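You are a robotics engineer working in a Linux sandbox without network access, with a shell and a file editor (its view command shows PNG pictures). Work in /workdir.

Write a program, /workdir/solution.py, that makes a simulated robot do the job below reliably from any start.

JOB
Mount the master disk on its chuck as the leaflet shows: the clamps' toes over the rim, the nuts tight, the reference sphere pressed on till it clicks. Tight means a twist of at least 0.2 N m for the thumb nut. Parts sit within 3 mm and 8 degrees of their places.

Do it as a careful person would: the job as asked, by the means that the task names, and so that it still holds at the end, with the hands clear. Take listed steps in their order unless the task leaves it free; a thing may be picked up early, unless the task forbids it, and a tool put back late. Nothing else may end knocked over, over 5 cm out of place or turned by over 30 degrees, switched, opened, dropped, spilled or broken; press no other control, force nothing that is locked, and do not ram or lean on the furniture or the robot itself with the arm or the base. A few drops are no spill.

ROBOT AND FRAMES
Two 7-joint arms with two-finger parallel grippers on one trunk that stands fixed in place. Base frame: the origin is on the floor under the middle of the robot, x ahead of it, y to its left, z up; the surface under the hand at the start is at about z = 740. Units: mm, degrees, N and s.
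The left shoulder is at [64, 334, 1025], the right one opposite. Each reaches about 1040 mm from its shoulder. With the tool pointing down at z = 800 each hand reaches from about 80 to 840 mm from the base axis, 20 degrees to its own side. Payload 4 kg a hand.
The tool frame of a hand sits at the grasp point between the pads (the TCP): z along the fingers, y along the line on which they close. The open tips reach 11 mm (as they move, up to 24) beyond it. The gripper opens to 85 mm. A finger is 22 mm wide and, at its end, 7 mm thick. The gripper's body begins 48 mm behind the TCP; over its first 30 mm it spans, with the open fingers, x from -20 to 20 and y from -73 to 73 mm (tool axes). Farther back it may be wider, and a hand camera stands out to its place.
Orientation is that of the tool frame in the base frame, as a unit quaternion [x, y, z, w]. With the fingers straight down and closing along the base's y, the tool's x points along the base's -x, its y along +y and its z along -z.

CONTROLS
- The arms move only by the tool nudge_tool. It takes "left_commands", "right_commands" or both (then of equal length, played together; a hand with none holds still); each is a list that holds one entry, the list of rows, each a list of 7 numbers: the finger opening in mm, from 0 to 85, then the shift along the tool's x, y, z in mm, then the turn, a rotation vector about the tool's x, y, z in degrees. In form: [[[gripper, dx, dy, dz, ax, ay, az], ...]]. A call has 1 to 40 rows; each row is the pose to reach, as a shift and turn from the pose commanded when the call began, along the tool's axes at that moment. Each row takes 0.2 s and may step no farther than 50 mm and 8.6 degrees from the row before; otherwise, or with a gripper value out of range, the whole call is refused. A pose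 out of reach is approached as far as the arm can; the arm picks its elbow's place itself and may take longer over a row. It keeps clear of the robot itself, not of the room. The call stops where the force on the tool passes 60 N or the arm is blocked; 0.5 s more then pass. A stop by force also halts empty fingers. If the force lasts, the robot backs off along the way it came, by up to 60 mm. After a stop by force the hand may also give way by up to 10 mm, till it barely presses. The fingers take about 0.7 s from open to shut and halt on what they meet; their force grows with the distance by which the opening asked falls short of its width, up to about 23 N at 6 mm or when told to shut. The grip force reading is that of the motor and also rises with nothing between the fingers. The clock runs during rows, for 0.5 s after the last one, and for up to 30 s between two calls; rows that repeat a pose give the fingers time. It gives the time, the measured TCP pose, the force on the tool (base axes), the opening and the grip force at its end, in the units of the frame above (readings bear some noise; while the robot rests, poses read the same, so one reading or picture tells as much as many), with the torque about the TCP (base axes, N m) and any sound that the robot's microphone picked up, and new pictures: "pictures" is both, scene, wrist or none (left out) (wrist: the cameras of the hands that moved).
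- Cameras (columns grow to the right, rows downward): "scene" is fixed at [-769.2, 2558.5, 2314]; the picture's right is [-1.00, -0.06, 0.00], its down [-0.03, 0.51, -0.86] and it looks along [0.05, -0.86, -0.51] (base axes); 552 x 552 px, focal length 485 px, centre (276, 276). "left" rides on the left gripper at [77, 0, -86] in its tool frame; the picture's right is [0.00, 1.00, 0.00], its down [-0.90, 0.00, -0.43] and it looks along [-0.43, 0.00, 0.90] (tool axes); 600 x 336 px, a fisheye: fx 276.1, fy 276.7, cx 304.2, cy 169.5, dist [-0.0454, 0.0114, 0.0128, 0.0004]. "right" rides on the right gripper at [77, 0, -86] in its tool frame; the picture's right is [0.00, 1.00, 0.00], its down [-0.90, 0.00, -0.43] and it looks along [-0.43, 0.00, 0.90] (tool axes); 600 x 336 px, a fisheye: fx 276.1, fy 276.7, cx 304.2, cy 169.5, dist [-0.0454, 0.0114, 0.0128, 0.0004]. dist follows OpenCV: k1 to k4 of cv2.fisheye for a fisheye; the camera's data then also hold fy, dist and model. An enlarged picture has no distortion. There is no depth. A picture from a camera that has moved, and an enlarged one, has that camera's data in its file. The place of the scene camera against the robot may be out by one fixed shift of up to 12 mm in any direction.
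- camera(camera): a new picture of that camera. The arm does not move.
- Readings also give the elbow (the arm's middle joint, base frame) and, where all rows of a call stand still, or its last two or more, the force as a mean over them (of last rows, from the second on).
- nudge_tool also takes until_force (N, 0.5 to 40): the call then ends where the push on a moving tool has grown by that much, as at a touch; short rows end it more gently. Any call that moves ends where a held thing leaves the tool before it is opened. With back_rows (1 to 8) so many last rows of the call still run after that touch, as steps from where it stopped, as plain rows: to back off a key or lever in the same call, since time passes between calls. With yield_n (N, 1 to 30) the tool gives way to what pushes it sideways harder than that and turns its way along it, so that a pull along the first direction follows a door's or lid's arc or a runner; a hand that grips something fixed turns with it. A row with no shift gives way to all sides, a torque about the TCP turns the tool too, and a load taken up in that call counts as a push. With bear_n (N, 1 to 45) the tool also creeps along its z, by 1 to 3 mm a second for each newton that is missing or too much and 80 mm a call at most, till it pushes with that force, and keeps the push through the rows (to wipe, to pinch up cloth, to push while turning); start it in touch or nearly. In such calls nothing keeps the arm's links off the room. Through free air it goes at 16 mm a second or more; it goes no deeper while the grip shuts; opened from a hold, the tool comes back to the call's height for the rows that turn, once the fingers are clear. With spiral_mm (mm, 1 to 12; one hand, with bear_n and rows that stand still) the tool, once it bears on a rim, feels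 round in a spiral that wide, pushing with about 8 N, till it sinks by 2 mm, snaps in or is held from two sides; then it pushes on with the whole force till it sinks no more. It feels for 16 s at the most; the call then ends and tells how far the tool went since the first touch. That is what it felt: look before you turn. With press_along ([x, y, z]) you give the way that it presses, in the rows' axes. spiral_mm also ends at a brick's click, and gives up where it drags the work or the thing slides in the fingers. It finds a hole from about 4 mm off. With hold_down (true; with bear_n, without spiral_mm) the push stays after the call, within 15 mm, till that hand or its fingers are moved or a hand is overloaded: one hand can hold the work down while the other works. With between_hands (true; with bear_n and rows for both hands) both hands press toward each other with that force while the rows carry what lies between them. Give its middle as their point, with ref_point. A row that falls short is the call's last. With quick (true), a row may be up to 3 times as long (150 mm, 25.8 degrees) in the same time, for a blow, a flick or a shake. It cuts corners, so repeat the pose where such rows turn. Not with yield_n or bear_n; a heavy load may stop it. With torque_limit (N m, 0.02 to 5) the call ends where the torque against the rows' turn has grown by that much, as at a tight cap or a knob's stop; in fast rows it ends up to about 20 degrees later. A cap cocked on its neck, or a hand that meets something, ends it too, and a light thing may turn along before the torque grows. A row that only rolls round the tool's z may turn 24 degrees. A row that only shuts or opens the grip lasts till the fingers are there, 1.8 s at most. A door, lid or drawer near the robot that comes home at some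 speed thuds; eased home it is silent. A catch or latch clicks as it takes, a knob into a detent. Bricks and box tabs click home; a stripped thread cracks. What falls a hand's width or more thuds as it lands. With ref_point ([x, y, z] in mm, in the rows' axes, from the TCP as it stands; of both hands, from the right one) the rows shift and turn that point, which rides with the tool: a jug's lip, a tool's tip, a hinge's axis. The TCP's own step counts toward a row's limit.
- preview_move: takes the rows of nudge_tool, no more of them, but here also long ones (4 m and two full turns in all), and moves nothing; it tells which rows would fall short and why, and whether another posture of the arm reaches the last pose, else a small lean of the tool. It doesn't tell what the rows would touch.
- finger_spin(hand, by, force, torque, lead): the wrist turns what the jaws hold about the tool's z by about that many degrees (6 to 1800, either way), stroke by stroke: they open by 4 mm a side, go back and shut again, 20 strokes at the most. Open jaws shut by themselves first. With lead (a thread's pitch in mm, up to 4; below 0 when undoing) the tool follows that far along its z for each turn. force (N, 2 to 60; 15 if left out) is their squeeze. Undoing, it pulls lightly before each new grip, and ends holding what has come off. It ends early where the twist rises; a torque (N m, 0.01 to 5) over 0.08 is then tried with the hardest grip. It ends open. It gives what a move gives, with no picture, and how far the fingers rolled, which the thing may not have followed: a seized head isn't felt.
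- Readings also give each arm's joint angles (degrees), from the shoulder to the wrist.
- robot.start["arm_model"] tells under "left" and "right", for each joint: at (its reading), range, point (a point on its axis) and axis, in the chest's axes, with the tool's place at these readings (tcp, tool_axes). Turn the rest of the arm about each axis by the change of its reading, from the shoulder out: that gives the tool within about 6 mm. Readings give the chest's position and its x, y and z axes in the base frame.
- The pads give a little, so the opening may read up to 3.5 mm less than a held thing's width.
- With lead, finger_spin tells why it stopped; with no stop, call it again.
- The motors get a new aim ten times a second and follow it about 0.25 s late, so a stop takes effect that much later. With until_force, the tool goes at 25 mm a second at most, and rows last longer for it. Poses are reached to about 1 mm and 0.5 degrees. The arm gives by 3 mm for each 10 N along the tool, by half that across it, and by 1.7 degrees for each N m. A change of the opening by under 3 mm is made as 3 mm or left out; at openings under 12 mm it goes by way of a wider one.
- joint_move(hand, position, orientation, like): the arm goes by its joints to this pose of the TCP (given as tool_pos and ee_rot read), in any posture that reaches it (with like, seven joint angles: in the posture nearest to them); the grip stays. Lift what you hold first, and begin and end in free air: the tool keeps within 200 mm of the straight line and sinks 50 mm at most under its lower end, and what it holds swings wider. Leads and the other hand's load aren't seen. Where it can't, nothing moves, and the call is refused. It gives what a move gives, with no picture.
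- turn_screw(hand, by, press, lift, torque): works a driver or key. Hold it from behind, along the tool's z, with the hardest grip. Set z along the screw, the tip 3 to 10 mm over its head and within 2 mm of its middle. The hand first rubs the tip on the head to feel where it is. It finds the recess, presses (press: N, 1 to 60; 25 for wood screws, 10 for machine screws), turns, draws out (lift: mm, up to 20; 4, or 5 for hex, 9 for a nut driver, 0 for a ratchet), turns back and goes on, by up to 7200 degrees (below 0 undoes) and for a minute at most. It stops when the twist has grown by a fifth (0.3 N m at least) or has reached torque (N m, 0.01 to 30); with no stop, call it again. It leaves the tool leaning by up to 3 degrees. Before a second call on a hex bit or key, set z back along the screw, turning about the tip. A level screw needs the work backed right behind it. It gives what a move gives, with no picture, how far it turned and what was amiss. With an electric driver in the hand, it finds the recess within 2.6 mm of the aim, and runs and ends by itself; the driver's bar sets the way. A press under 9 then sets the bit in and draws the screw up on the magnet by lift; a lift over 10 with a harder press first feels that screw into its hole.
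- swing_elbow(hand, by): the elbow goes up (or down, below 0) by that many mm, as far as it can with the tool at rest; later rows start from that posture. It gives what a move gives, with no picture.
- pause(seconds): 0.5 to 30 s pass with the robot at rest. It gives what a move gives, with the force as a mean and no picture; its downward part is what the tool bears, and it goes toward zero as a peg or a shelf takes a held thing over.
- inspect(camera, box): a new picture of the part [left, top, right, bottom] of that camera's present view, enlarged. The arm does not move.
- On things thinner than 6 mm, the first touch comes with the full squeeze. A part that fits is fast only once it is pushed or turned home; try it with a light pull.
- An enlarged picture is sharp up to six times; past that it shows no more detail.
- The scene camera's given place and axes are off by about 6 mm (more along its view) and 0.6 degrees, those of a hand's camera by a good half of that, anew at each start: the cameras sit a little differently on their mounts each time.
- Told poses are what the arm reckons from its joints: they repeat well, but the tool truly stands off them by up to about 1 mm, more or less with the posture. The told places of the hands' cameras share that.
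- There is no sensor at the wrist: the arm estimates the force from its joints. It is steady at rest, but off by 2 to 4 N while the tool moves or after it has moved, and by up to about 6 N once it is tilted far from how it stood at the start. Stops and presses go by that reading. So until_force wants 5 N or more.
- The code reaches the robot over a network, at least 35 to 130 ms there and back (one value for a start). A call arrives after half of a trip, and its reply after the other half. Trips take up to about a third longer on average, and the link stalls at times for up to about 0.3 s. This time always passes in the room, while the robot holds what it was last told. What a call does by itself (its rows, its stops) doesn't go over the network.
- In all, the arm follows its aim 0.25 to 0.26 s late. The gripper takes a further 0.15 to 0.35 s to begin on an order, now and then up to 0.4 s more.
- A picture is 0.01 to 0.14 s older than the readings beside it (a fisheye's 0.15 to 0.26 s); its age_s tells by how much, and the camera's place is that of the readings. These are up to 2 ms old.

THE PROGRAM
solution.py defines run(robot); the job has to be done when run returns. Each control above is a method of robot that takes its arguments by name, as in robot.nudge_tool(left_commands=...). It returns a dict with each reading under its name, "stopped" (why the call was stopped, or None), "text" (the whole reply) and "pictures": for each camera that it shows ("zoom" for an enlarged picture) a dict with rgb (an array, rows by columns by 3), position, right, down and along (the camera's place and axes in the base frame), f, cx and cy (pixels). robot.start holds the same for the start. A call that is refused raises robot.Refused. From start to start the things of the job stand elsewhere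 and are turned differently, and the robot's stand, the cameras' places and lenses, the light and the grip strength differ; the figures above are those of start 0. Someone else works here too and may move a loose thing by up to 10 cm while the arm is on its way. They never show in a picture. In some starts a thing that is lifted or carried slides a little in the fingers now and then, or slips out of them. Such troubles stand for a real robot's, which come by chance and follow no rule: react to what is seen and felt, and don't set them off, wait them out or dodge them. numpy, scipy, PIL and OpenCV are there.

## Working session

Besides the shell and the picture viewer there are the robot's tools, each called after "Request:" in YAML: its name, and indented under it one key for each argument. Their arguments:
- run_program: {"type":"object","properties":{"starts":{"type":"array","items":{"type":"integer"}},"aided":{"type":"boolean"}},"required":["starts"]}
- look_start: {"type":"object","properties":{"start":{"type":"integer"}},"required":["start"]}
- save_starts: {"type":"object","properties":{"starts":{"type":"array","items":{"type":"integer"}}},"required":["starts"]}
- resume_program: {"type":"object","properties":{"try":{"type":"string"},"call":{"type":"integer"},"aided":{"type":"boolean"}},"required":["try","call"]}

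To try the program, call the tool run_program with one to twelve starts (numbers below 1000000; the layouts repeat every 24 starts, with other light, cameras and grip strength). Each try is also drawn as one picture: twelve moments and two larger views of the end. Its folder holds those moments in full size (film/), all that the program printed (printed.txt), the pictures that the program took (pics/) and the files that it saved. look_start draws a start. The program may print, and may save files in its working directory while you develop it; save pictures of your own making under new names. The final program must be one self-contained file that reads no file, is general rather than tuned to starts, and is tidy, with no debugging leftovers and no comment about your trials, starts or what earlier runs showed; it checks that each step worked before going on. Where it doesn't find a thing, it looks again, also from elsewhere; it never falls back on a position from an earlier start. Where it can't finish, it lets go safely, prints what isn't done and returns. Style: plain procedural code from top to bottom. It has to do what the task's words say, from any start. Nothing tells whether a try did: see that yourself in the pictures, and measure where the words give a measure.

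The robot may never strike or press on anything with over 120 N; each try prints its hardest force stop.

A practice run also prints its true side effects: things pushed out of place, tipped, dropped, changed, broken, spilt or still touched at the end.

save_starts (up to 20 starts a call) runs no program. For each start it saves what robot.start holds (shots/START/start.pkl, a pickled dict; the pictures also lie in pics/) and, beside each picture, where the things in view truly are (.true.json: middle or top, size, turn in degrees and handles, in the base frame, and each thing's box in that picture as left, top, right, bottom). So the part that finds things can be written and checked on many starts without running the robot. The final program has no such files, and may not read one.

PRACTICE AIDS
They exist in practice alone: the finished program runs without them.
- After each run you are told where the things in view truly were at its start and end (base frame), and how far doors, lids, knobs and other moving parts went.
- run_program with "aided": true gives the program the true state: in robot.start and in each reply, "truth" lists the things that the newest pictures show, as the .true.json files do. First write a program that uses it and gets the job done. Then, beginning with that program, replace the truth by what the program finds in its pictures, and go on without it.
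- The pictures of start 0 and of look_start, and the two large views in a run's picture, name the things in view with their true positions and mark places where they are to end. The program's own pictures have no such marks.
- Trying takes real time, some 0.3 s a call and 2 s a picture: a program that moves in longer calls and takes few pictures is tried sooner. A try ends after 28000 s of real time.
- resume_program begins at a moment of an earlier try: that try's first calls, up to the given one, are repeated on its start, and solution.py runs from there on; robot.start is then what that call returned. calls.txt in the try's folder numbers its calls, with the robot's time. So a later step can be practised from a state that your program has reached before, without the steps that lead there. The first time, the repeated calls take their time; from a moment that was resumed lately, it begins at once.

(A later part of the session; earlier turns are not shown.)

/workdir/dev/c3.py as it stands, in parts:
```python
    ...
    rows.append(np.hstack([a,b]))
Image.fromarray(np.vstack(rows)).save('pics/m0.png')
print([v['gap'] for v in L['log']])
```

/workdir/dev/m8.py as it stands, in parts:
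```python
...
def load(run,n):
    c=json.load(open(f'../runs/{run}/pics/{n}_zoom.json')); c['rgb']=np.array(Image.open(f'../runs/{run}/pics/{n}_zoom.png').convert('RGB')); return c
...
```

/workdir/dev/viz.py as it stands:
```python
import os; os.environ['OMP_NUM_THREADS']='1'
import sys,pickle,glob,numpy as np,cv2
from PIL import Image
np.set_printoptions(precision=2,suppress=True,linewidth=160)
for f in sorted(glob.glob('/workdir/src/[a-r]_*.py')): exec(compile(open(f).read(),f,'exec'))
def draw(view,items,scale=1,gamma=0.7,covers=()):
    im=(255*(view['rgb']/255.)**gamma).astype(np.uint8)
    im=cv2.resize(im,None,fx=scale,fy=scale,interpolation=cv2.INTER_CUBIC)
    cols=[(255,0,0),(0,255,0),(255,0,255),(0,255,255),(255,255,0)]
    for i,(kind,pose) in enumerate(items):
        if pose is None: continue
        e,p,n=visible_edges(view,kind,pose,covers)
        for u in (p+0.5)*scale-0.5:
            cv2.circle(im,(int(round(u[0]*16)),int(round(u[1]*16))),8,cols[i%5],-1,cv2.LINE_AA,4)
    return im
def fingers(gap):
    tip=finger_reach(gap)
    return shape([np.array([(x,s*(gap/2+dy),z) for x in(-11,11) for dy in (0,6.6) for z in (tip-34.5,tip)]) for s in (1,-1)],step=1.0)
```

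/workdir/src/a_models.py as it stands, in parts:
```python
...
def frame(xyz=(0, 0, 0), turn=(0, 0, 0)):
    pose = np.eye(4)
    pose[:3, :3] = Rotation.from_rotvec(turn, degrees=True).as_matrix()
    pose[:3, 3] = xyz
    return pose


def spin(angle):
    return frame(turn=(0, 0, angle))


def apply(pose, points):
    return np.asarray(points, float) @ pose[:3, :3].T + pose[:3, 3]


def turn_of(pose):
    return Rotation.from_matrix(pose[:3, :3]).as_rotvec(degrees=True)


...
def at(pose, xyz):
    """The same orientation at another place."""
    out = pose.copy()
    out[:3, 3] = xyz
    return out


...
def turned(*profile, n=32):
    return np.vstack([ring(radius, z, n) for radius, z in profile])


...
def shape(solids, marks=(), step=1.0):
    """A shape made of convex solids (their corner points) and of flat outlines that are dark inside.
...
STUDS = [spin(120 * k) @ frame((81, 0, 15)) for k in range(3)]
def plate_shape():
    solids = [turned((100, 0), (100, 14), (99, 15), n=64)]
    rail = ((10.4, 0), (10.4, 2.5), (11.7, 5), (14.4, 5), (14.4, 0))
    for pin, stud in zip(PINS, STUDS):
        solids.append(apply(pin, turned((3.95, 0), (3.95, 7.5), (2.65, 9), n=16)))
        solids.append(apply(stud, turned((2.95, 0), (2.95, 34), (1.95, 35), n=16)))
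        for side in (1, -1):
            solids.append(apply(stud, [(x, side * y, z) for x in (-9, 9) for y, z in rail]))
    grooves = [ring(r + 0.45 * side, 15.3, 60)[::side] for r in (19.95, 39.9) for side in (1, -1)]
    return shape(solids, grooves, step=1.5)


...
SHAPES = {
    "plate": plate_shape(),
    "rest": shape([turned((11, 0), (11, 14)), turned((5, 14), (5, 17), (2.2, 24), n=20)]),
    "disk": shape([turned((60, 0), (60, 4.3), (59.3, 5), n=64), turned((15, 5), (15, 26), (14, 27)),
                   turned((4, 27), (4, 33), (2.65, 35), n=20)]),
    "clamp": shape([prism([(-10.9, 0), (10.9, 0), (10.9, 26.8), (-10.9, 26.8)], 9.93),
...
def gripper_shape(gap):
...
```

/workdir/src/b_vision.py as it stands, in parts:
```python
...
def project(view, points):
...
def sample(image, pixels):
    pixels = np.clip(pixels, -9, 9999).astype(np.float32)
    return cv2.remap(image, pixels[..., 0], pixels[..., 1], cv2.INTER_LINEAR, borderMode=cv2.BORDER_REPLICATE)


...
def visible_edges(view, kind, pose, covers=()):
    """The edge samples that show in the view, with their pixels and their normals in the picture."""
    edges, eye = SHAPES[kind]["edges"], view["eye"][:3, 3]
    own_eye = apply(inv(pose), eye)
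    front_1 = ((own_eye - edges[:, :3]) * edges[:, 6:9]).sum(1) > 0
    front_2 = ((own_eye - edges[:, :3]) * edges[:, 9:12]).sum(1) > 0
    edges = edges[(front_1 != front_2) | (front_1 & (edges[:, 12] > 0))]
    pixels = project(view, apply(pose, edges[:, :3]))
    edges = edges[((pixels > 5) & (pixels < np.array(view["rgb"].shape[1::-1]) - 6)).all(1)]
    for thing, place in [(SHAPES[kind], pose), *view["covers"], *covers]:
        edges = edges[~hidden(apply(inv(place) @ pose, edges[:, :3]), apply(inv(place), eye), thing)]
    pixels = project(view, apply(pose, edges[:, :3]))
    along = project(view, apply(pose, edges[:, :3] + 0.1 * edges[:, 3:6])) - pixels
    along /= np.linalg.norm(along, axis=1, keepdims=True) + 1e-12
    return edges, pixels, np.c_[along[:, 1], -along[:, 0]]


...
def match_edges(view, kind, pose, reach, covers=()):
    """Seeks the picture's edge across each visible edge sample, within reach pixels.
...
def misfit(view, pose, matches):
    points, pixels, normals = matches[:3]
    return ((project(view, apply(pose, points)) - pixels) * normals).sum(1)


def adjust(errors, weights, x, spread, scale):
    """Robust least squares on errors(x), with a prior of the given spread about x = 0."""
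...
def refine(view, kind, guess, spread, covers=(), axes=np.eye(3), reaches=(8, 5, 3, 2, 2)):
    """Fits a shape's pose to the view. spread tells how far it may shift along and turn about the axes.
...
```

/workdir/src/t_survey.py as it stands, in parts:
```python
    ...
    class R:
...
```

```bash
cd /workdir; cat > dev/c4.py <<'E'
exec(open('/workdir/dev/viz.py').read())
cal=pickle.load(open('dev/cal.pkl','rb'))
L=pickle.load(open('runs/010_start1/log.pkl','rb'))
M=cal[1,'tool']
def show(v,M,guess):
    w=dict(v,eye=v['tool']@M,covers=[(gripper_shape(85),v['tool'])])
    p,sup=refine(w,'plate',guess,(5,5,5,1,1,1))
    print(v['tool'][:3,3],p[:3,3],turn_of(p),round(sup,2), 'rms',np.median(abs(misfit(w,p,match_edges(w,'plate',p,2)))).round(2))
print('new data, dev mount')
for v in L['log'][6:]: show(v,M,L['plate'])
print('new data, new mount')
for v in L['log'][6:]: show(v,L['mount'],L['plate'])
log=pickle.load(open('runs/009_start1/log.pkl','rb'))
print('dev data, dev mount')
for l in log[4:]:
    v=dict(l['cam'],tool=frame(l['pos'],Rotation.from_quat(l['quat']).as_rotvec(degrees=True)))
    show(v,M,L['plate'])
E
python3 dev/c4.py
```

```text
new data, dev mount
[ 557.7 -454.4  900.9] [ 598.11 -443.58  739.49] [-0.08 -0.28  3.42] 0.49 rms 0.7
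[ 618.6 -438.7  914.5] [ 597.75 -444.    738.55] [ 0.12 -0.45  3.48] 0.6 rms 0.6
[ 595.4 -429.7  953.6] [ 597.95 -444.03  740.06] [-0.18 -0.21  3.35] 0.62 rms 0.6
[ 574.4 -448.7  904.4] [ 597.92 -444.02  739.85] [-0.16 -0.05  3.4 ] 0.59 rms 0.61
[ 602.9 -466.3  914. ] [ 598.09 -444.2   739.73] [-0.09  0.05  3.37] 0.54 rms 0.64
new data, new mount
[ 557.7 -454.4  900.9] [ 597.23 -443.84  740.87] [-0.24  0.13  3.39] 0.5 rms 0.69
[ 618.6 -438.7  914.5] [ 597.42 -444.15  740.13] [-0.03 -0.03  3.49] 0.61 rms 0.61
[ 595.4 -429.7  953.6] [ 598.04 -444.12  740.17] [-0.   -0.25  3.39] 0.63 rms 0.64
[ 574.4 -448.7  904.4] [ 597.78 -444.03  740.35] [-0.12  0.07  3.41] 0.61 rms 0.63
[ 602.9 -466.3  914. ] [ 597.95 -443.88  741.33] [0.32 0.2  3.38] 0.54 rms 0.64
dev data, dev mount
[ 631.1 -442.1  900.8] [ 597.68 -444.04  739.6 ] [-0.1  -0.06  3.35] 0.59 rms 0.57
[ 598.5 -410.4  900.6] [ 597.92 -444.16  739.86] [-0.13 -0.07  3.33] 0.61 rms 0.59
[ 563.7 -443.1  900.2] [ 597.59 -443.85  738.92] [-0.03  0.48  3.43] 0.61 rms 0.59
[ 598.3 -476.5  899.7] [ 598.27 -444.04  739.85] [-0.09  0.03  3.41] 0.54 rms 0.59
[ 574.6 -443.   958.8] [ 597.44 -443.97  738.54] [-0.03  0.45  3.46] 0.64 rms 0.56
[ 620.6 -443.3  958.8] [ 598.6  -444.24  740.  ] [-0.07 -0.06  3.41] 0.62 rms 0.61
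```

```bash
cd /workdir; cat > dev/c5.py <<'E'
exec(open('/workdir/dev/viz.py').read())
import matplotlib; matplotlib.use('Agg'); import matplotlib.pyplot as plt
cal=pickle.load(open('dev/cal.pkl','rb'))
L=pickle.load(open('runs/010_start1/log.pkl','rb'))
M=cal[1,'tool']
fig,ax=plt.subplots(3,4,figsize=(16,12))
for i,v in enumerate(L['log'][7:10]):
    w=dict(v,eye=v['tool']@M,covers=[(gripper_shape(85),v['tool'])])
    p,sup=refine(w,'plate',L['plate'],(5,5,5,1,1,1))
    m=match_edges(w,'plate',p,3); r=misfit(w,p,m)
    rad=np.hypot(m[0][:,0],m[0][:,1])
    ax[i,0].scatter(rad+np.random.randn(len(r))*.5,r,c=m[3],s=4); ax[i,0].set_ylim(-3,3)
    # polar unwrap
    a=np.radians(np.arange(0,360,1.0))
    for j,(r0,r1) in enumerate(((95,105),(36,44))):
        rr=np.linspace(r0,r1,80)
        P=np.dstack([np.outer(rr,np.cos(a)),np.outer(rr,np.sin(a)),np.full((80,360),15.)])
        ax[i,1+j].imshow(sample(v['rgb'],project(w,apply(p,P))),extent=(0,360,r1,r0),aspect='auto')
    u=project(w,apply(p,STUDS[0][:3,3])).astype(int)
    ax[i,3].imshow(v['rgb'][max(0,u[1]-45):u[1]+45,max(0,u[0]-45):u[0]+45])
plt.tight_layout(); plt.savefig('pics/m0.png',dpi=80)
E
python3 dev/c5.py
```

```text
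Traceback (most recent call last):
  File "/workdir/dev/c5.py", line 2, in <module>
    import matplotlib; matplotlib.use('Agg'); import matplotlib.pyplot as plt
    ^^^^^^^^^^^^^^^^^
ModuleNotFoundError: No module named 'matplotlib'
```

View /workdir/pics/m0.png

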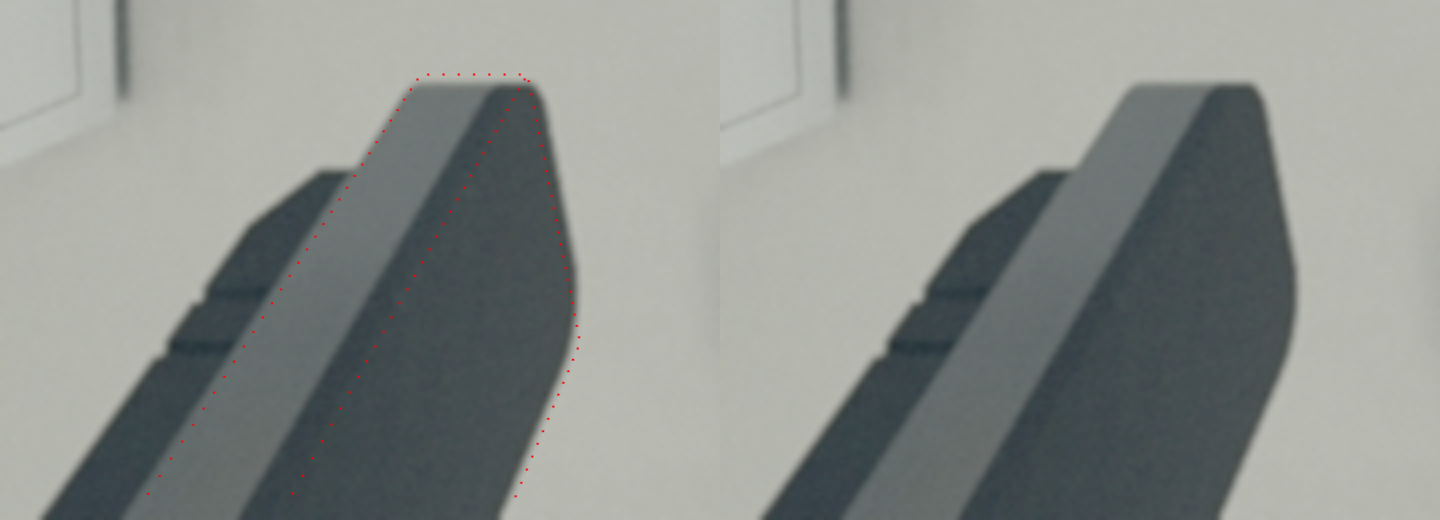

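```bash
cd /workdir; cat > dev/c5.py <<'E'
exec(open('/workdir/dev/viz.py').read())
cal=pickle.load(open('dev/cal.pkl','rb'))
L=pickle.load(open('runs/010_start1/log.pkl','rb'))
M=cal[1,'tool']
rows=[]
for i,v in enumerate(L['log'][7:10]):
    w=dict(v,eye=v['tool']@M,covers=[(gripper_shape(85),v['tool'])])
    p,sup=refine(w,'plate',L['plate'],(5,5,5,1,1,1))
    m=match_edges(w,'plate',p,3); r=misfit(w,p,m)
    rad=np.hypot(m[0][:,0],m[0][:,1])
    im=np.full((300,360,3),255,np.uint8)
    for k in range(-2,3): im[150+50*k]=200
    for a,b,c in zip(rad,r,m[3]):
        if c>0.3: cv2.circle(im,(int(a*3.4+np.random.randn()*2),int(150+50*b)),1,(0,0,200),-1)
    row=[im]
    a=np.radians(np.arange(0,360,1.0))
    for j,(r0,r1) in enumerate(((95,105),(35,45))):
        rr=np.linspace(r0,r1,300)
        P=np.dstack([np.outer(rr,np.cos(a)),np.outer(rr,np.sin(a)),np.full((300,360),15.)])
        q=sample(v['rgb'],project(w,apply(p,P))); q[150,::6]=(255,0,0); row.append(q)
    u=project(w,apply(p,STUDS[0][:3,3])).astype(int)
    row.append(cv2.resize(v['rgb'][max(0,u[1]-45):u[1]+45,max(0,u[0]-45):u[0]+45],(300,300),interpolation=cv2.INTER_CUBIC))
    rows.append(np.hstack(row))
Image.fromarray(np.vstack(rows)).save('pics/m0.png')
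E
python3 dev/c5.py
```

```text
(no output)
```

View /workdir/pics/m0.png

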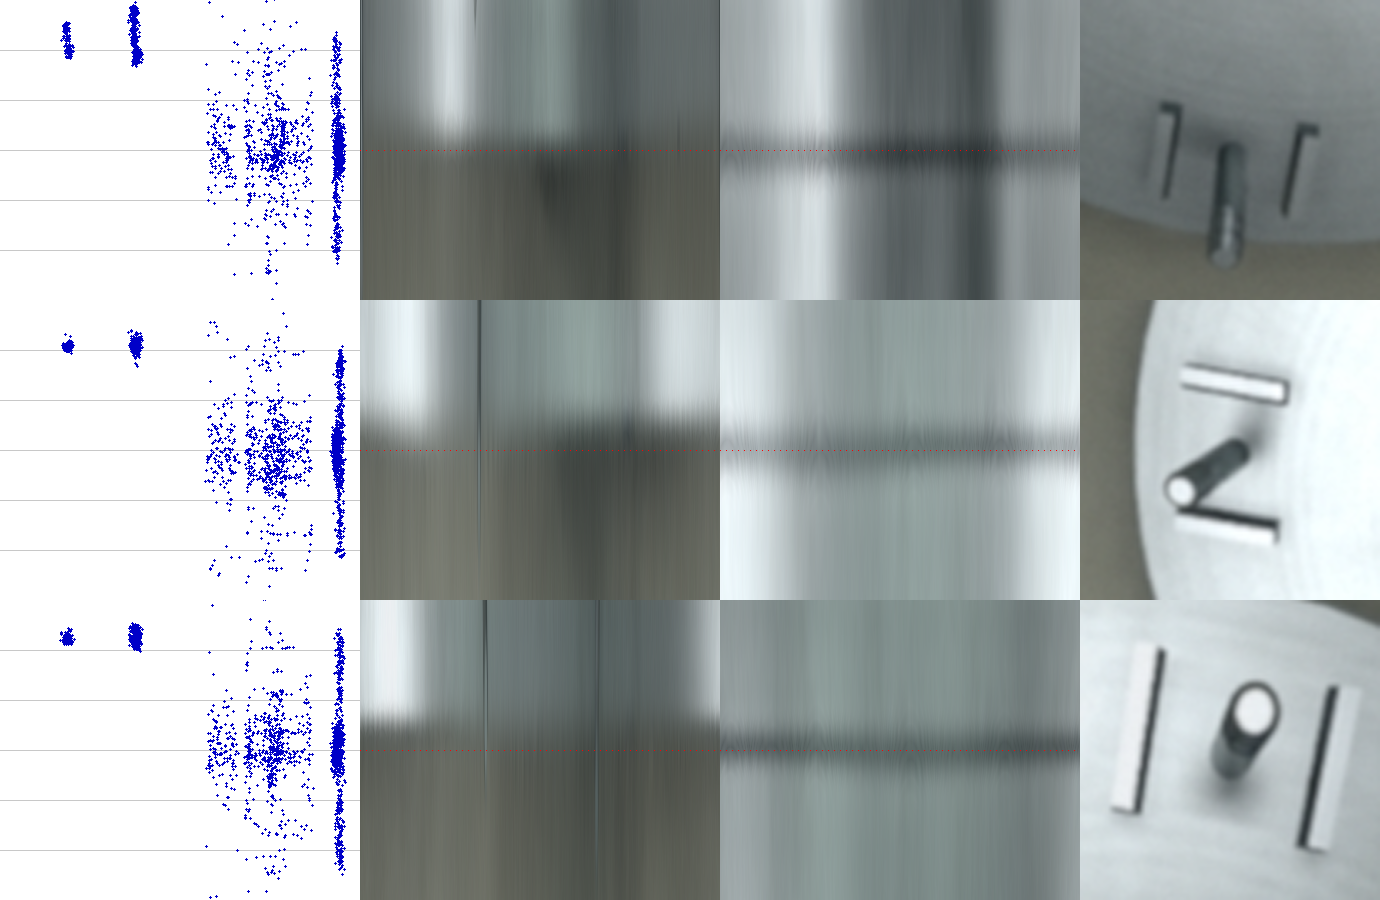

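```bash
cd /workdir; python3 - <<'E'
import re
p='src/b_vision.py'; t=open(p).read()
t=t.replace("np.c_[along[:, 1], -along[:, 0]]","np.c_[-along[:, 1], along[:, 0]]"); open(p,'w').write(t)
p='src/a_models.py'; t=open(p).read()
t=t.replace("turned((100, 0), (100, 14), (99, 15), n=64)","turned((100, 0), (99.1, 15), n=64)").replace("r + 0.45 * side","r + 0.55 * side"); open(p,'w').write(t)
E
python3 dev/c4.py; python3 dev/c5.py
```

```text
new data, dev mount
[ 557.7 -454.4  900.9] [ 598.19 -443.58  739.39] [-0.07 -0.26  3.43] 0.81 rms 0.35
[ 618.6 -438.7  914.5] [ 597.35 -444.09  739.65] [ 0.02 -0.1   3.47] 0.91 rms 0.29
[ 595.4 -429.7  953.6] [ 597.92 -443.95  740.11] [-0.05 -0.19  3.36] 0.93 rms 0.41
[ 574.4 -448.7  904.4] [ 597.87 -444.04  739.78] [-0.18  0.09  3.39] 0.91 rms 0.27
[ 602.9 -466.3  914. ] [ 598.1  -444.25  739.67] [-0.22 -0.01  3.37] 0.86 rms 0.29
new data, new mount
[ 557.7 -454.4  900.9] [ 597.29 -443.84  740.79] [-0.23  0.16  3.4 ] 0.81 rms 0.35
[ 618.6 -438.7  914.5] [ 597.04 -444.22  741.24] [-0.14  0.32  3.48] 0.91 rms 0.29
[ 595.4 -429.7  953.6] [ 598.18 -444.56  741.63] [-0.44 -0.35  3.36] 0.93 rms 0.4
[ 574.4 -448.7  904.4] [ 598.13 -443.93  741.4 ] [-0.02 -0.33  3.4 ] 0.91 rms 0.26
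[ 602.9 -466.3  914. ] [ 597.95 -443.94  741.27] [0.19 0.14 3.38] 0.86 rms 0.29
dev data, dev mount
[ 631.1 -442.1  900.8] [ 597.73 -444.04  739.61] [-0.12 -0.18  3.35] 0.89 rms 0.22
[ 598.5 -410.4  900.6] [ 597.9  -444.11  739.83] [ 0.02 -0.09  3.33] 0.92 rms 0.23
[ 563.7 -443.1  900.2] [ 597.89 -443.84  739.85] [-0.04  0.09  3.43] 0.91 rms 0.24
[ 598.3 -476.5  899.7] [ 598.25 -444.08  739.77] [-0.23 -0.02  3.41] 0.85 rms 0.22
[ 574.6 -443.   958.8] [ 597.86 -443.95  739.92] [-0.08  0.01  3.44] 0.93 rms 0.35
[ 620.6 -443.3  958.8] [ 598.63 -444.32  740.2 ] [-0.11 -0.12  3.42] 0.91 rms 0.36
```

View /workdir/pics/m0.png

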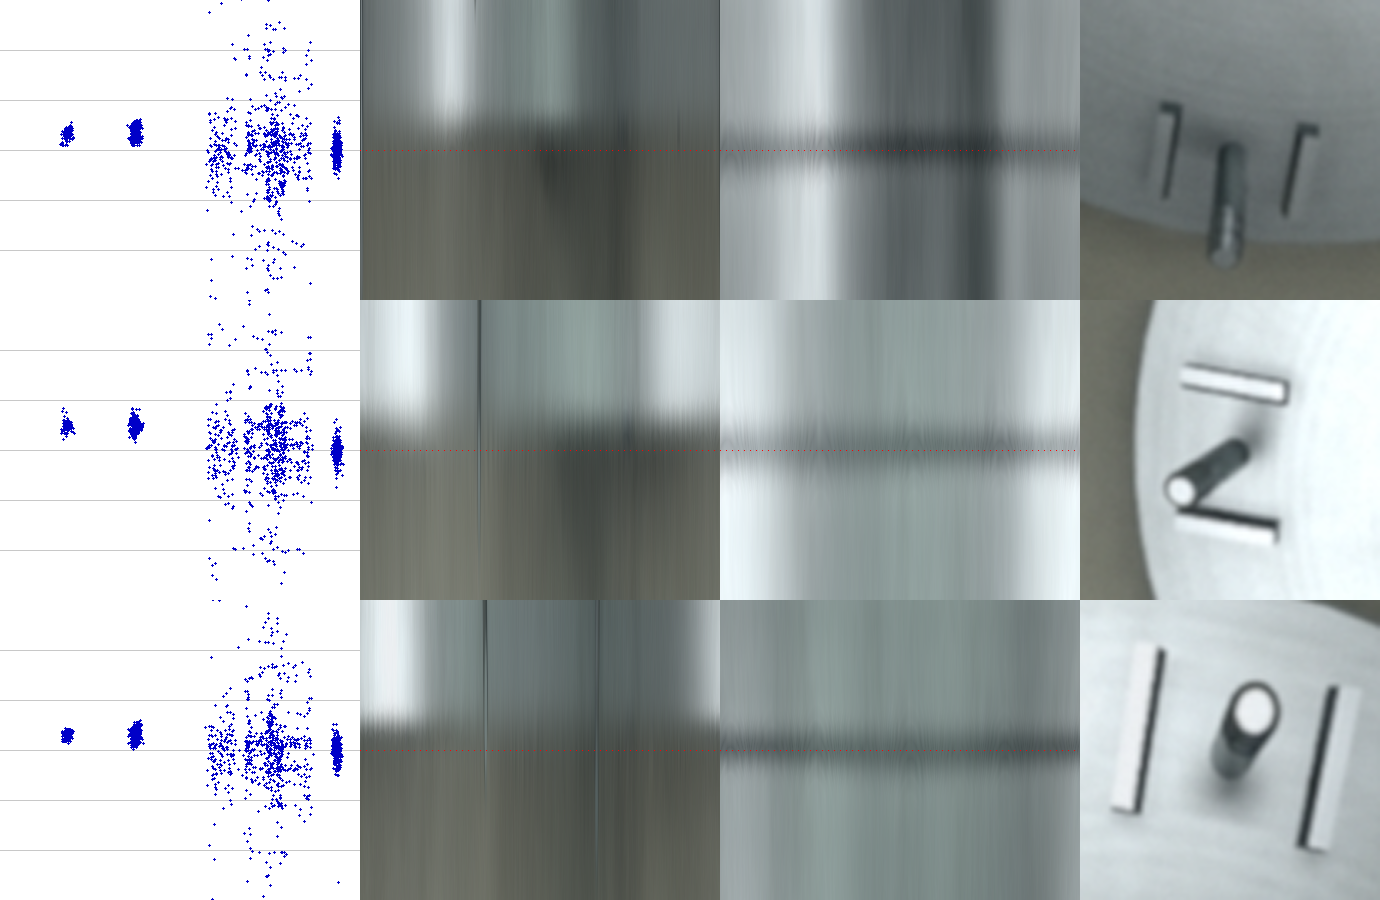

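```bash
cd /workdir; cat > dev/c6.py <<'E'
exec(open('/workdir/dev/viz.py').read())
cal=pickle.load(open('dev/cal.pkl','rb'))
def fing(r,tip=11,hw=11,y0=42.6,th=6.6,top=-12):
    sec=[(sx*(hw-r+r*np.cos(a)),tip-r+r*np.sin(a)) for sx in (1,-1) for a in np.radians([0,22,45,68,90])]+[(hw,top),(-hw,top)]
    sh=shape([np.array([(x,s*y,z) for x,z in sec for y in (y0,y0+th)]) for s in (1,-1)],step=0.7)
    e=sh['edges']; keep=(e[:,2]>top+.1)&((e[:,0]<3)|(e[:,2]>tip-r+.1))
    keep&=~((e[:,0]>hw-.5*r)&(abs(e[:,1])<y0+.01))
    sh['edges']=e[keep]; return sh
ims=[]
for s in (1,3,5):
    log=pickle.load(open(f'runs/009_start{s}/log.pkl','rb'))
    V=[dict(l['cam'],tool=frame(l['pos'],Rotation.from_quat(l['quat']).as_rotvec(degrees=True)),covers=[]) for l in log]
    for r in (2,3,4,5):
        SHAPES['f']=fing(r); out=[]
        for v in V[:1]+V[4:]:
            v['eye']=cal[s,'tool']
            p,sup=refine(v,'f',np.eye(4),(3,3,3,.01,.01,.3),reaches=(6,4,3,2,2))
            out.append([*p[:3,3],sup,np.median(abs(misfit(v,p,match_edges(v,'f',p,2))))])
            if r==3 and v is V[0]: ims.append(draw(v,[('f',p)],scale=4,gamma=.5)[1150:1700,400:900])
        print(s,r,np.mean(out,0),np.std(out,0))
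Image.fromarray(np.hstack(ims)).save('pics/m0.png')
E
python3 dev/c6.py
```

```text
1 2 [-0.5  -0.05  1.31  0.73  0.17] [0.59 0.01 0.03 0.03 0.05]
1 3 [-0.05 -0.05  1.3   0.76  0.18] [0.41 0.01 0.03 0.02 0.05]
1 4 [ 0.39 -0.05  1.29  0.88  0.15] [0.22 0.01 0.03 0.07 0.02]
1 5 [ 0.77 -0.05  1.33  1.    0.1 ] [0.03 0.01 0.03 0.   0.03]
3 2 [0.67 0.06 1.34 0.79 0.14] [0.02 0.01 0.04 0.03 0.01]
3 3 [0.66 0.06 1.33 0.79 0.18] [0.02 0.01 0.04 0.02 0.03]
3 4 [0.43 0.05 1.23 0.98 0.25] [0.04 0.02 0.01 0.02 0.02]
3 5 [0.59 0.04 1.4  1.   0.07] [0.02 0.01 0.03 0.   0.01]
5 2 [-0.42  0.17  0.75  0.65  0.32] [0.56 0.03 0.03 0.07 0.08]
5 3 [0.04 0.17 0.73 0.66 0.35] [0.37 0.03 0.04 0.06 0.1 ]
5 4 [0.61 0.16 0.71 0.81 0.24] [0.14 0.03 0.04 0.04 0.06]
5 5 [0.85 0.18 0.76 1.   0.13] [0.01 0.02 0.03 0.   0.02]
```

View /workdir/pics/m0.png

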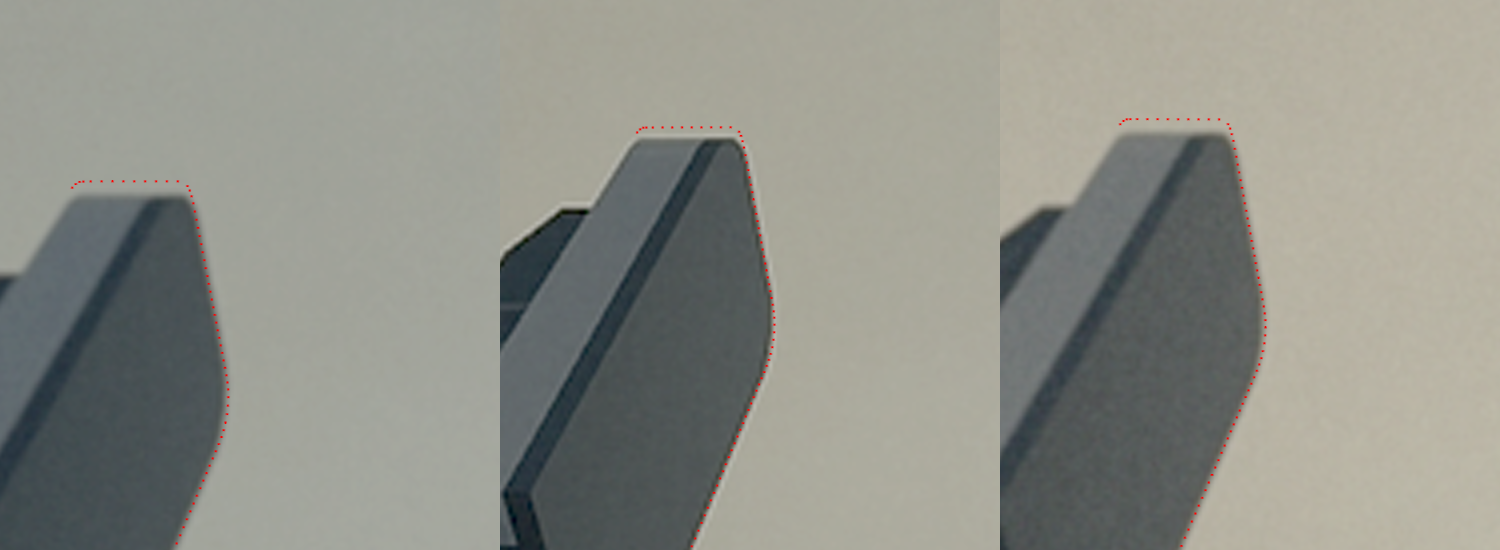

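```bash
cd /workdir; cat > dev/c7.py <<'E'
exec(open('/workdir/dev/viz.py').read())
cal=pickle.load(open('dev/cal.pkl','rb'))
exec(open('dev/c6.py').read().split('ims=[]')[0].split("'rb'))\n")[1])
SHAPES['f']=fing(5)
def bundle(V,M,P,sig_arm=(.25,.08),zs=.3):
    S=[]
    for v in V:
        v=dict(v,eye=v['tool']@M,covers=[(gripper_shape(85),v['tool'])])
        p,sup=refine(v,'plate',P,(5,5,5,1,1,1)); S.append((v,match_edges(v,'plate',p,2)))
    def un(x): return frame(x[:3])@P@spin(x[3]),[frame(p[:3],p[3:]) for p in x[4:].reshape(-1,6)]
    def err(x):
        pl,(m,*a)=un(x)
        return np.concatenate([misfit(dict(v,eye=v['tool']@o@m@M),pl,mt) for (v,mt),o in zip(S,a)])
    sp=np.r_[9,9,zs,3,5,5,5,.6,.6,.6,np.tile([sig_arm[0]]*3+[sig_arm[1]]*3,len(S))]
    x=np.zeros(len(sp)); w=np.concatenate([m[3] for _,m in S])
    for sc in (10,3,1,.5,.5): x=adjust(err,w,x,sp,sc)
    pl,(m,*a)=un(x); return pl,m@M,x
def ff(V,M):
    o=[]
    for v in V:
        v=dict(v,eye=M,covers=[]); p,sup=refine(v,'f',np.eye(4),(3,3,3,.01,.01,.3),reaches=(10,6,4,3,2,2)); o.append([*p[:3,3],sup])
    return np.median(o,0)
L=pickle.load(open('runs/010_start1/log.pkl','rb'))
sets=[]
for s,yaw in ((1,-87),(3,-83),(5,-82)):
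    log=pickle.load(open(f'runs/009_start{s}/log.pkl','rb'))
    V=[dict(l['cam'],tool=frame(l['pos'],Rotation.from_quat(l['quat']).as_rotvec(degrees=True))) for l in log[4:]]
    sets.append((s,V,cal[s,'tool'],frame((*log[4]['C'][:2],740),(0,0,yaw+90))))
sets.append((1,L['log'][6:],cal[1,'tool'],at(L['plate'],(598,-444,740))))
sets.append((1,L['log'][6:]+sets[0][1],cal[1,'tool'],at(L['plate'],(598,-444,740))))
for s,V,M,P in sets:
  for zs in (.3,5):
    pl,M2,x=bundle(V,M,P,zs=zs); print(s,zs,pl[:3,3],x[4:10],'fingers',ff(V,M2))
E
python3 dev/c7.py
```

```text
1 0.3 [ 597.99 -444.    740.  ] [-0.42 -0.06 -0.09 -0.04  0.16 -0.08] fingers [ 0.36 -0.09  1.23  1.  ]
1 5 [ 597.99 -443.99  739.63] [-0.42 -0.06  0.27 -0.04  0.16 -0.08] fingers [ 0.36 -0.09  1.59  1.  ]
3 0.3 [ 601.65 -419.81  740.  ] [-0.36 -0.11 -0.39 -0.01  0.14  0.14] fingers [ 0.24 -0.07  0.99  1.  ]
3 5 [ 601.65 -419.81  739.78] [-0.36 -0.11 -0.17 -0.01  0.14  0.14] fingers [ 0.24 -0.07  1.21  1.  ]
5 0.3 [ 616.82 -384.74  740.  ] [-0.44  0.   -0.32 -0.    0.16 -0.05] fingers [0.42 0.19 0.43 1.  ]
5 5 [ 616.82 -384.74  739.97] [-0.44  0.   -0.3  -0.    0.16 -0.05] fingers [0.42 0.19 0.45 1.  ]
1 0.3 [ 597.85 -443.97  740.06] [-0.47 -0.22 -0.32 -0.01  0.14  0.26] fingers [ 0.29 -0.29  1.12  1.  ]
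1 5 [ 597.8  -443.99  740.65] [-0.55 -0.23 -0.91 -0.01  0.16  0.25] fingers [ 0.2  -0.3   0.54  1.  ]
1 0.3 [ 597.92 -443.98  740.03] [-0.44 -0.25 -0.2  -0.03  0.15  0.26] fingers [ 0.32 -0.29  1.17  1.  ]
1 5 [ 597.92 -443.98  740.26] [-0.46 -0.25 -0.42 -0.03  0.15  0.25] fingers [ 0.31 -0.29  0.95  1.  ]
```

```bash
cd /workdir; python3 - <<'E'
import pickle,numpy as np,json,glob
L=pickle.load(open('runs/010_start1/log.pkl','rb'))
for t in L['truth']: print(t)
E
cat summ.py; head -30 summ.txt
```

```text
{'name': 'chuck plate', 'centre': [598.0, -443.0, 765.0], 'size': [200.0, 200.0, 50.0], 'yaw': -87.0, 'tilt': 0, 'foot_top_z': [740.0, 790.0]}
{'name': 'disk rest', 'centre': [485.0, -199.0, 752.0], 'size': [22.0, 22.0, 24.0], 'yaw': -75.0, 'tilt': 0, 'foot_top_z': [740.0, 764.0]}
{'name': 'disk rest', 'centre': [417.0, -294.0, 752.0], 'size': [22.0, 22.0, 24.0], 'yaw': 115.0, 'tilt': 0, 'foot_top_z': [740.0, 764.0]}
{'name': 'disk rest', 'centre': [405.0, -217.0, 752.0], 'size': [22.0, 22.0, 24.0], 'yaw': -95.0, 'tilt': 0, 'foot_top_z': [740.0, 764.0]}
{'name': 'master disk', 'centre': [584.0, -227.0, 765.0], 'size': [120.0, 119.0, 35.0], 'yaw': 85.0, 'tilt': 0, 'foot_top_z': [748.0, 783.0]}
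{'name': 'toe clamp', 'centre': [455.0, -629.0, 753.0], 'size': [39.0, 20.0, 27.0], 'yaw': -32.0, 'tilt': 0, 'foot_top_z': [740.0, 767.0]}
{'name': 'toe clamp', 'centre': [390.0, -389.0, 753.0], 'size': [39.0, 20.0, 27.0], 'yaw': -106.0, 'tilt': 0, 'foot_top_z': [740.0, 767.0]}
{'name': 'toe clamp', 'centre': [600.0, -587.0, 753.0], 'size': [39.0, 20.0, 27.0], 'yaw': -127.0, 'tilt': 0, 'foot_top_z': [740.0, 767.0]}
{'name': 'thumb nut', 'centre': [356.0, -559.0, 747.0], 'size': [26.0, 26.0, 15.0], 'yaw': 107.0, 'tilt': 0, 'foot_top_z': [740.0, 755.0]}
{'name': 'thumb nut', 'centre': [660.0, -668.0, 747.0], 'size': [26.0, 26.0, 15.0], 'yaw': -15.0, 'tilt': 0, 'foot_top_z': [740.0, 755.0]}
{'name': 'thumb nut', 'centre': [737.0, -653.0, 747.0], 'size': [26.0, 26.0, 15.0], 'yaw': 74.0, 'tilt': 0, 'foot_top_z': [740.0, 755.0]}
{'name': 'reference sphere', 'centre': [433.0, -463.0, 750.0], 'size': [22.0, 22.0, 38.0], 'yaw': -63.0, 'tilt': 100, 'foot_top_z': [736.0, 764.0]}
{'name': 'breadboard', 'centre': [605.0, 185.0, 752.0], 'size': [280.0, 190.0, 24.0], 'yaw': -90.0, 'tilt': 0, 'foot_top_z': [740.0, 764.0]}
{'name': 'gold flat', 'centre': [548.0, -15.0, 768.0], 'size': [36.0, 8.0, 46.0], 'yaw': -90.0, 'tilt': 0, 'foot_top_z': [745.0, 791.0]}
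{'name': 'blue lens', 'centre': [586.0, -15.0, 768.0], 'size': [36.0, 8.0, 46.0], 'yaw': -90.0, 'tilt': 0, 'foot_top_z': [745.0, 791.0]}
{'name': 'leaflet', 'centre': [869.0, -450.0, 873.0], 'size': [420.0, 193.0, 265.0], 'yaw': -90.0, 'tilt': 0, 'foot_top_z': [740.0, 1005.0]}
{'name': 'slotted holder', 'centre': [640.0, -100.0, 757.0], 'size': [48.0, 22.0, 34.0], 'yaw': -90.0, 'tilt': 0, 'foot_top_z': [740.0, 774.0]}
{'name': 'slotted holder', 'centre': [710.0, -100.0, 757.0], 'size': [48.0, 22.0, 34.0], 'yaw': -90.0, 'tilt': 0, 'foot_top_z': [740.0, 774.0]}
{'name': 'slotted holder', 'centre': [570.0, -100.0, 757.0], 'size': [48.0, 22.0, 34.0], 'yaw': -90.0, 'tilt': 0, 'foot_top_z': [740.0, 774.0]}
{'name': 'slotted holder', 'centre': [500.0, -100.0, 757.0], 'size': [48.0, 22.0, 34.0], 'yaw': -90.0, 'tilt': 0, 'foot_top_z': [740.0, 774.0]}
import json,pickle,glob,os
for s in range(24):
    if not os.path.exists(f'shots/{s}/start.pkl'): continue
    st=pickle.load(open(f'shots/{s}/start.pkl','rb'))
    print('==',s,'L',st['left_tool_pos'],'R',st['right_tool_pos'],st['right_ee_rot'],st['chest position'])
    seen={}
    for c in ('right','left','scene'):
        for t in json.load(open(f'shots/{s}/pics/000_{c}.true.json'))['things']:
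            seen[(t['name'],tuple(t['centre']))]=t
    for k in sorted(seen):
        t=seen[k]
        if t['name'] in('slotted holder','gold flat','blue lens'): continue
        print('   ',t['name'],t['centre'],t['size'],t['yaw'],t['tilt'],t['foot_top_z'])
== 0 L [376.3, -1.4, 1028.8] R [433.0, -537.1, 1090.9] [0.0, 1.0, 0.0, 0.0] [0.1, 0.1, 1024.8]
    chuck plate [731.0, -366.0, 765.0] [200.0, 200.0, 50.0] 96.0 0 [740.0, 790.0]
    disk rest [471.0, -362.0, 752.0] [22.0, 22.0, 24.0] 180.0 0 [740.0, 764.0]
    disk rest [602.0, -222.0, 752.0] [22.0, 22.0, 24.0] -175.0 0 [740.0, 764.0]
    disk rest [642.0, -191.0, 752.0] [22.0, 22.0, 24.0] -172.0 0 [740.0, 764.0]
    master disk [787.0, -154.0, 762.0] [120.0, 119.0, 35.0] -88.0 5 [738.0, 787.0]
    reference sphere [662.0, -568.0, 750.0] [22.0, 22.0, 38.0] -178.0 100 [736.0, 764.0]
    thumb nut [463.0, -540.0, 747.0] [26.0, 26.0, 15.0] 152.0 0 [740.0, 755.0]
    thumb nut [739.0, -618.0, 747.0] [26.0, 26.0, 15.0] -13.0 0 [740.0, 755.0]
    thumb nut [742.0, -569.0, 747.0] [26.0, 26.0, 15.0] 70.0 0 [740.0, 755.0]
    toe clamp [552.0, -428.0, 753.0] [39.0, 20.0, 27.0] 175.0 0 [740.0, 767.0]
    toe clamp [558.0, -622.0, 753.0] [39.0, 20.0, 27.0] 25.0 0 [740.0, 767.0]
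    toe clamp [572.0, -347.0, 753.0] [39.0, 20.0, 27.0] 171.0 0 [740.0, 767.0]
== 1 L [376.3, -3.4, 990.6] R [460.9, -594.7, 1038.8] [0.0, 1.0, -0.001, 0.0] [0.2, 0.1, 1024.7]
    chuck plate [598.0, -443.0, 765.0] [200.0, 200.0, 50.0] -87.0 0 [740.0, 790.0]
    disk rest [405.0, -217.0, 752.0] [22.0, 22.0, 24.0] -95.0 0 [740.0, 764.0]
    disk rest [417.0, -294.0, 752.0] [22.0, 22.0, 24.0] 115.0 0 [740.0, 764.0]
    disk rest [485.0, -199.0, 752.0] [22.0, 22.0, 24.0] -75.0 0 [740.0, 764.0]
    master disk [584.0, -227.0, 765.0] [120.0, 119.0, 35.0] 85.0 0 [748.0, 783.0]
    reference sphere [433.0, -463.0, 750.0] [22.0, 22.0, 38.0] -63.0 100 [736.0, 764.0]
    thumb nut [356.0, -559.0, 747.0] [26.0, 26.0, 15.0] 107.0 0 [740.0, 755.0]
    thumb nut [660.0, -668.0, 747.0] [26.0, 26.0, 15.0] -15.0 0 [740.0, 755.0]
    thumb nut [737.0, -653.0, 747.0] [26.0, 26.0, 15.0] 74.0 0 [740.0, 755.0]
    toe clamp [390.0, -389.0, 753.0] [39.0, 20.0, 27.0] -106.0 0 [740.0, 767.0]
    toe clamp [455.0, -629.0, 753.0] [39.0, 20.0, 27.0] -32.0 0 [740.0, 767.0]
    toe clamp [600.0, -587.0, 753.0] [39.0, 20.0, 27.0] -127.0 0 [740.0, 767.0]
== 2 L [451.5, -85.4, 1057.2] R [438.5, -611.6, 1018.1] [0.0, 1.0, -0.001, 0.0] [-0.0, -0.1, 1024.9]
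    chuck plate [659.0, -351.0, 765.0] [200.0, 200.0, 50.0] -90.0 0 [740.0, 790.0]
    disk rest [435.0, -223.0, 752.0] [22.0, 22.0, 24.0] -111.0 0 [740.0, 764.0]
    disk rest [493.0, -394.0, 752.0] [22.0, 22.0, 24.0] -116.0 0 [740.0, 764.0]
```

```bash
cd /workdir; cat > dev/lay.py <<'E'
import json,numpy as np,cv2
from PIL import Image
def layout(s):
    seen={}
    for c in ('right','left','scene'):
        for t in json.load(open(f'/workdir/shots/{s}/pics/000_{c}.true.json'))['things']: seen[(t['name'],tuple(t['centre']))]=t
    return list(seen.values())
if __name__=='__main__':
  ims=[]
  col={'chuck plate':(150,150,150),'disk rest':(0,0,0),'master disk':(220,170,0),'toe clamp':(0,0,255),'thumb nut':(230,120,0),'reference sphere':(255,0,0),'leaflet':(0,160,0)}
  for s in range(24):
    T=layout(s); im=np.full((300,330,3),255,np.uint8); k=0.36
    uv=lambda p:(int((20-p[1])*k),int((1060-p[0])*k))
    lf=[t for t in T if t['name']=='leaflet']
    for t in T:
        c=np.array(t['centre'][:2]); a=np.radians(t['yaw']); R=np.array([[np.cos(a),-np.sin(a)],[np.sin(a),np.cos(a)]]); h=np.array(t['size'][:2])/2
        cc=col.get(t['name'],(160,0,160))
        if t['name'] in('chuck plate','disk rest','master disk','thumb nut'): cv2.circle(im,uv(c),int(h[0]*k+.5),cc,1 if h[0]>20 else -1)
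        else:
            if t['name']=='reference sphere': h=np.array([19,11])
            cv2.polylines(im,[np.array([uv(c+R@(h*q)) for q in((1,1),(1,-1),(-1,-1),(-1,1))])],True,cc,1)
    cv2.putText(im,str(s),(3,20),0,.7,(0,0,0),1); im[-1]=0; im[:,-1]=0; ims.append(im)
    print(s,len([t for t in T if t['name'] in col]),[(t['centre'],t['size'],t['yaw']) for t in lf])
  Image.fromarray(np.vstack([np.hstack(ims[i:i+6]) for i in range(0,24,6)])).save('/workdir/pics/m0.png')
E
python3 dev/lay.py
```

```text
0 12 []
1 12 []
2 12 []
3 12 []
4 12 []
5 12 []
6 12 []
7 12 []
8 12 []
9 12 []
10 12 []
11 12 []
12 12 []
13 11 []
14 12 []
15 12 []
16 12 []
17 12 []
18 12 []
19 12 []
20 12 []
21 12 []
22 12 []
23 12 []
```

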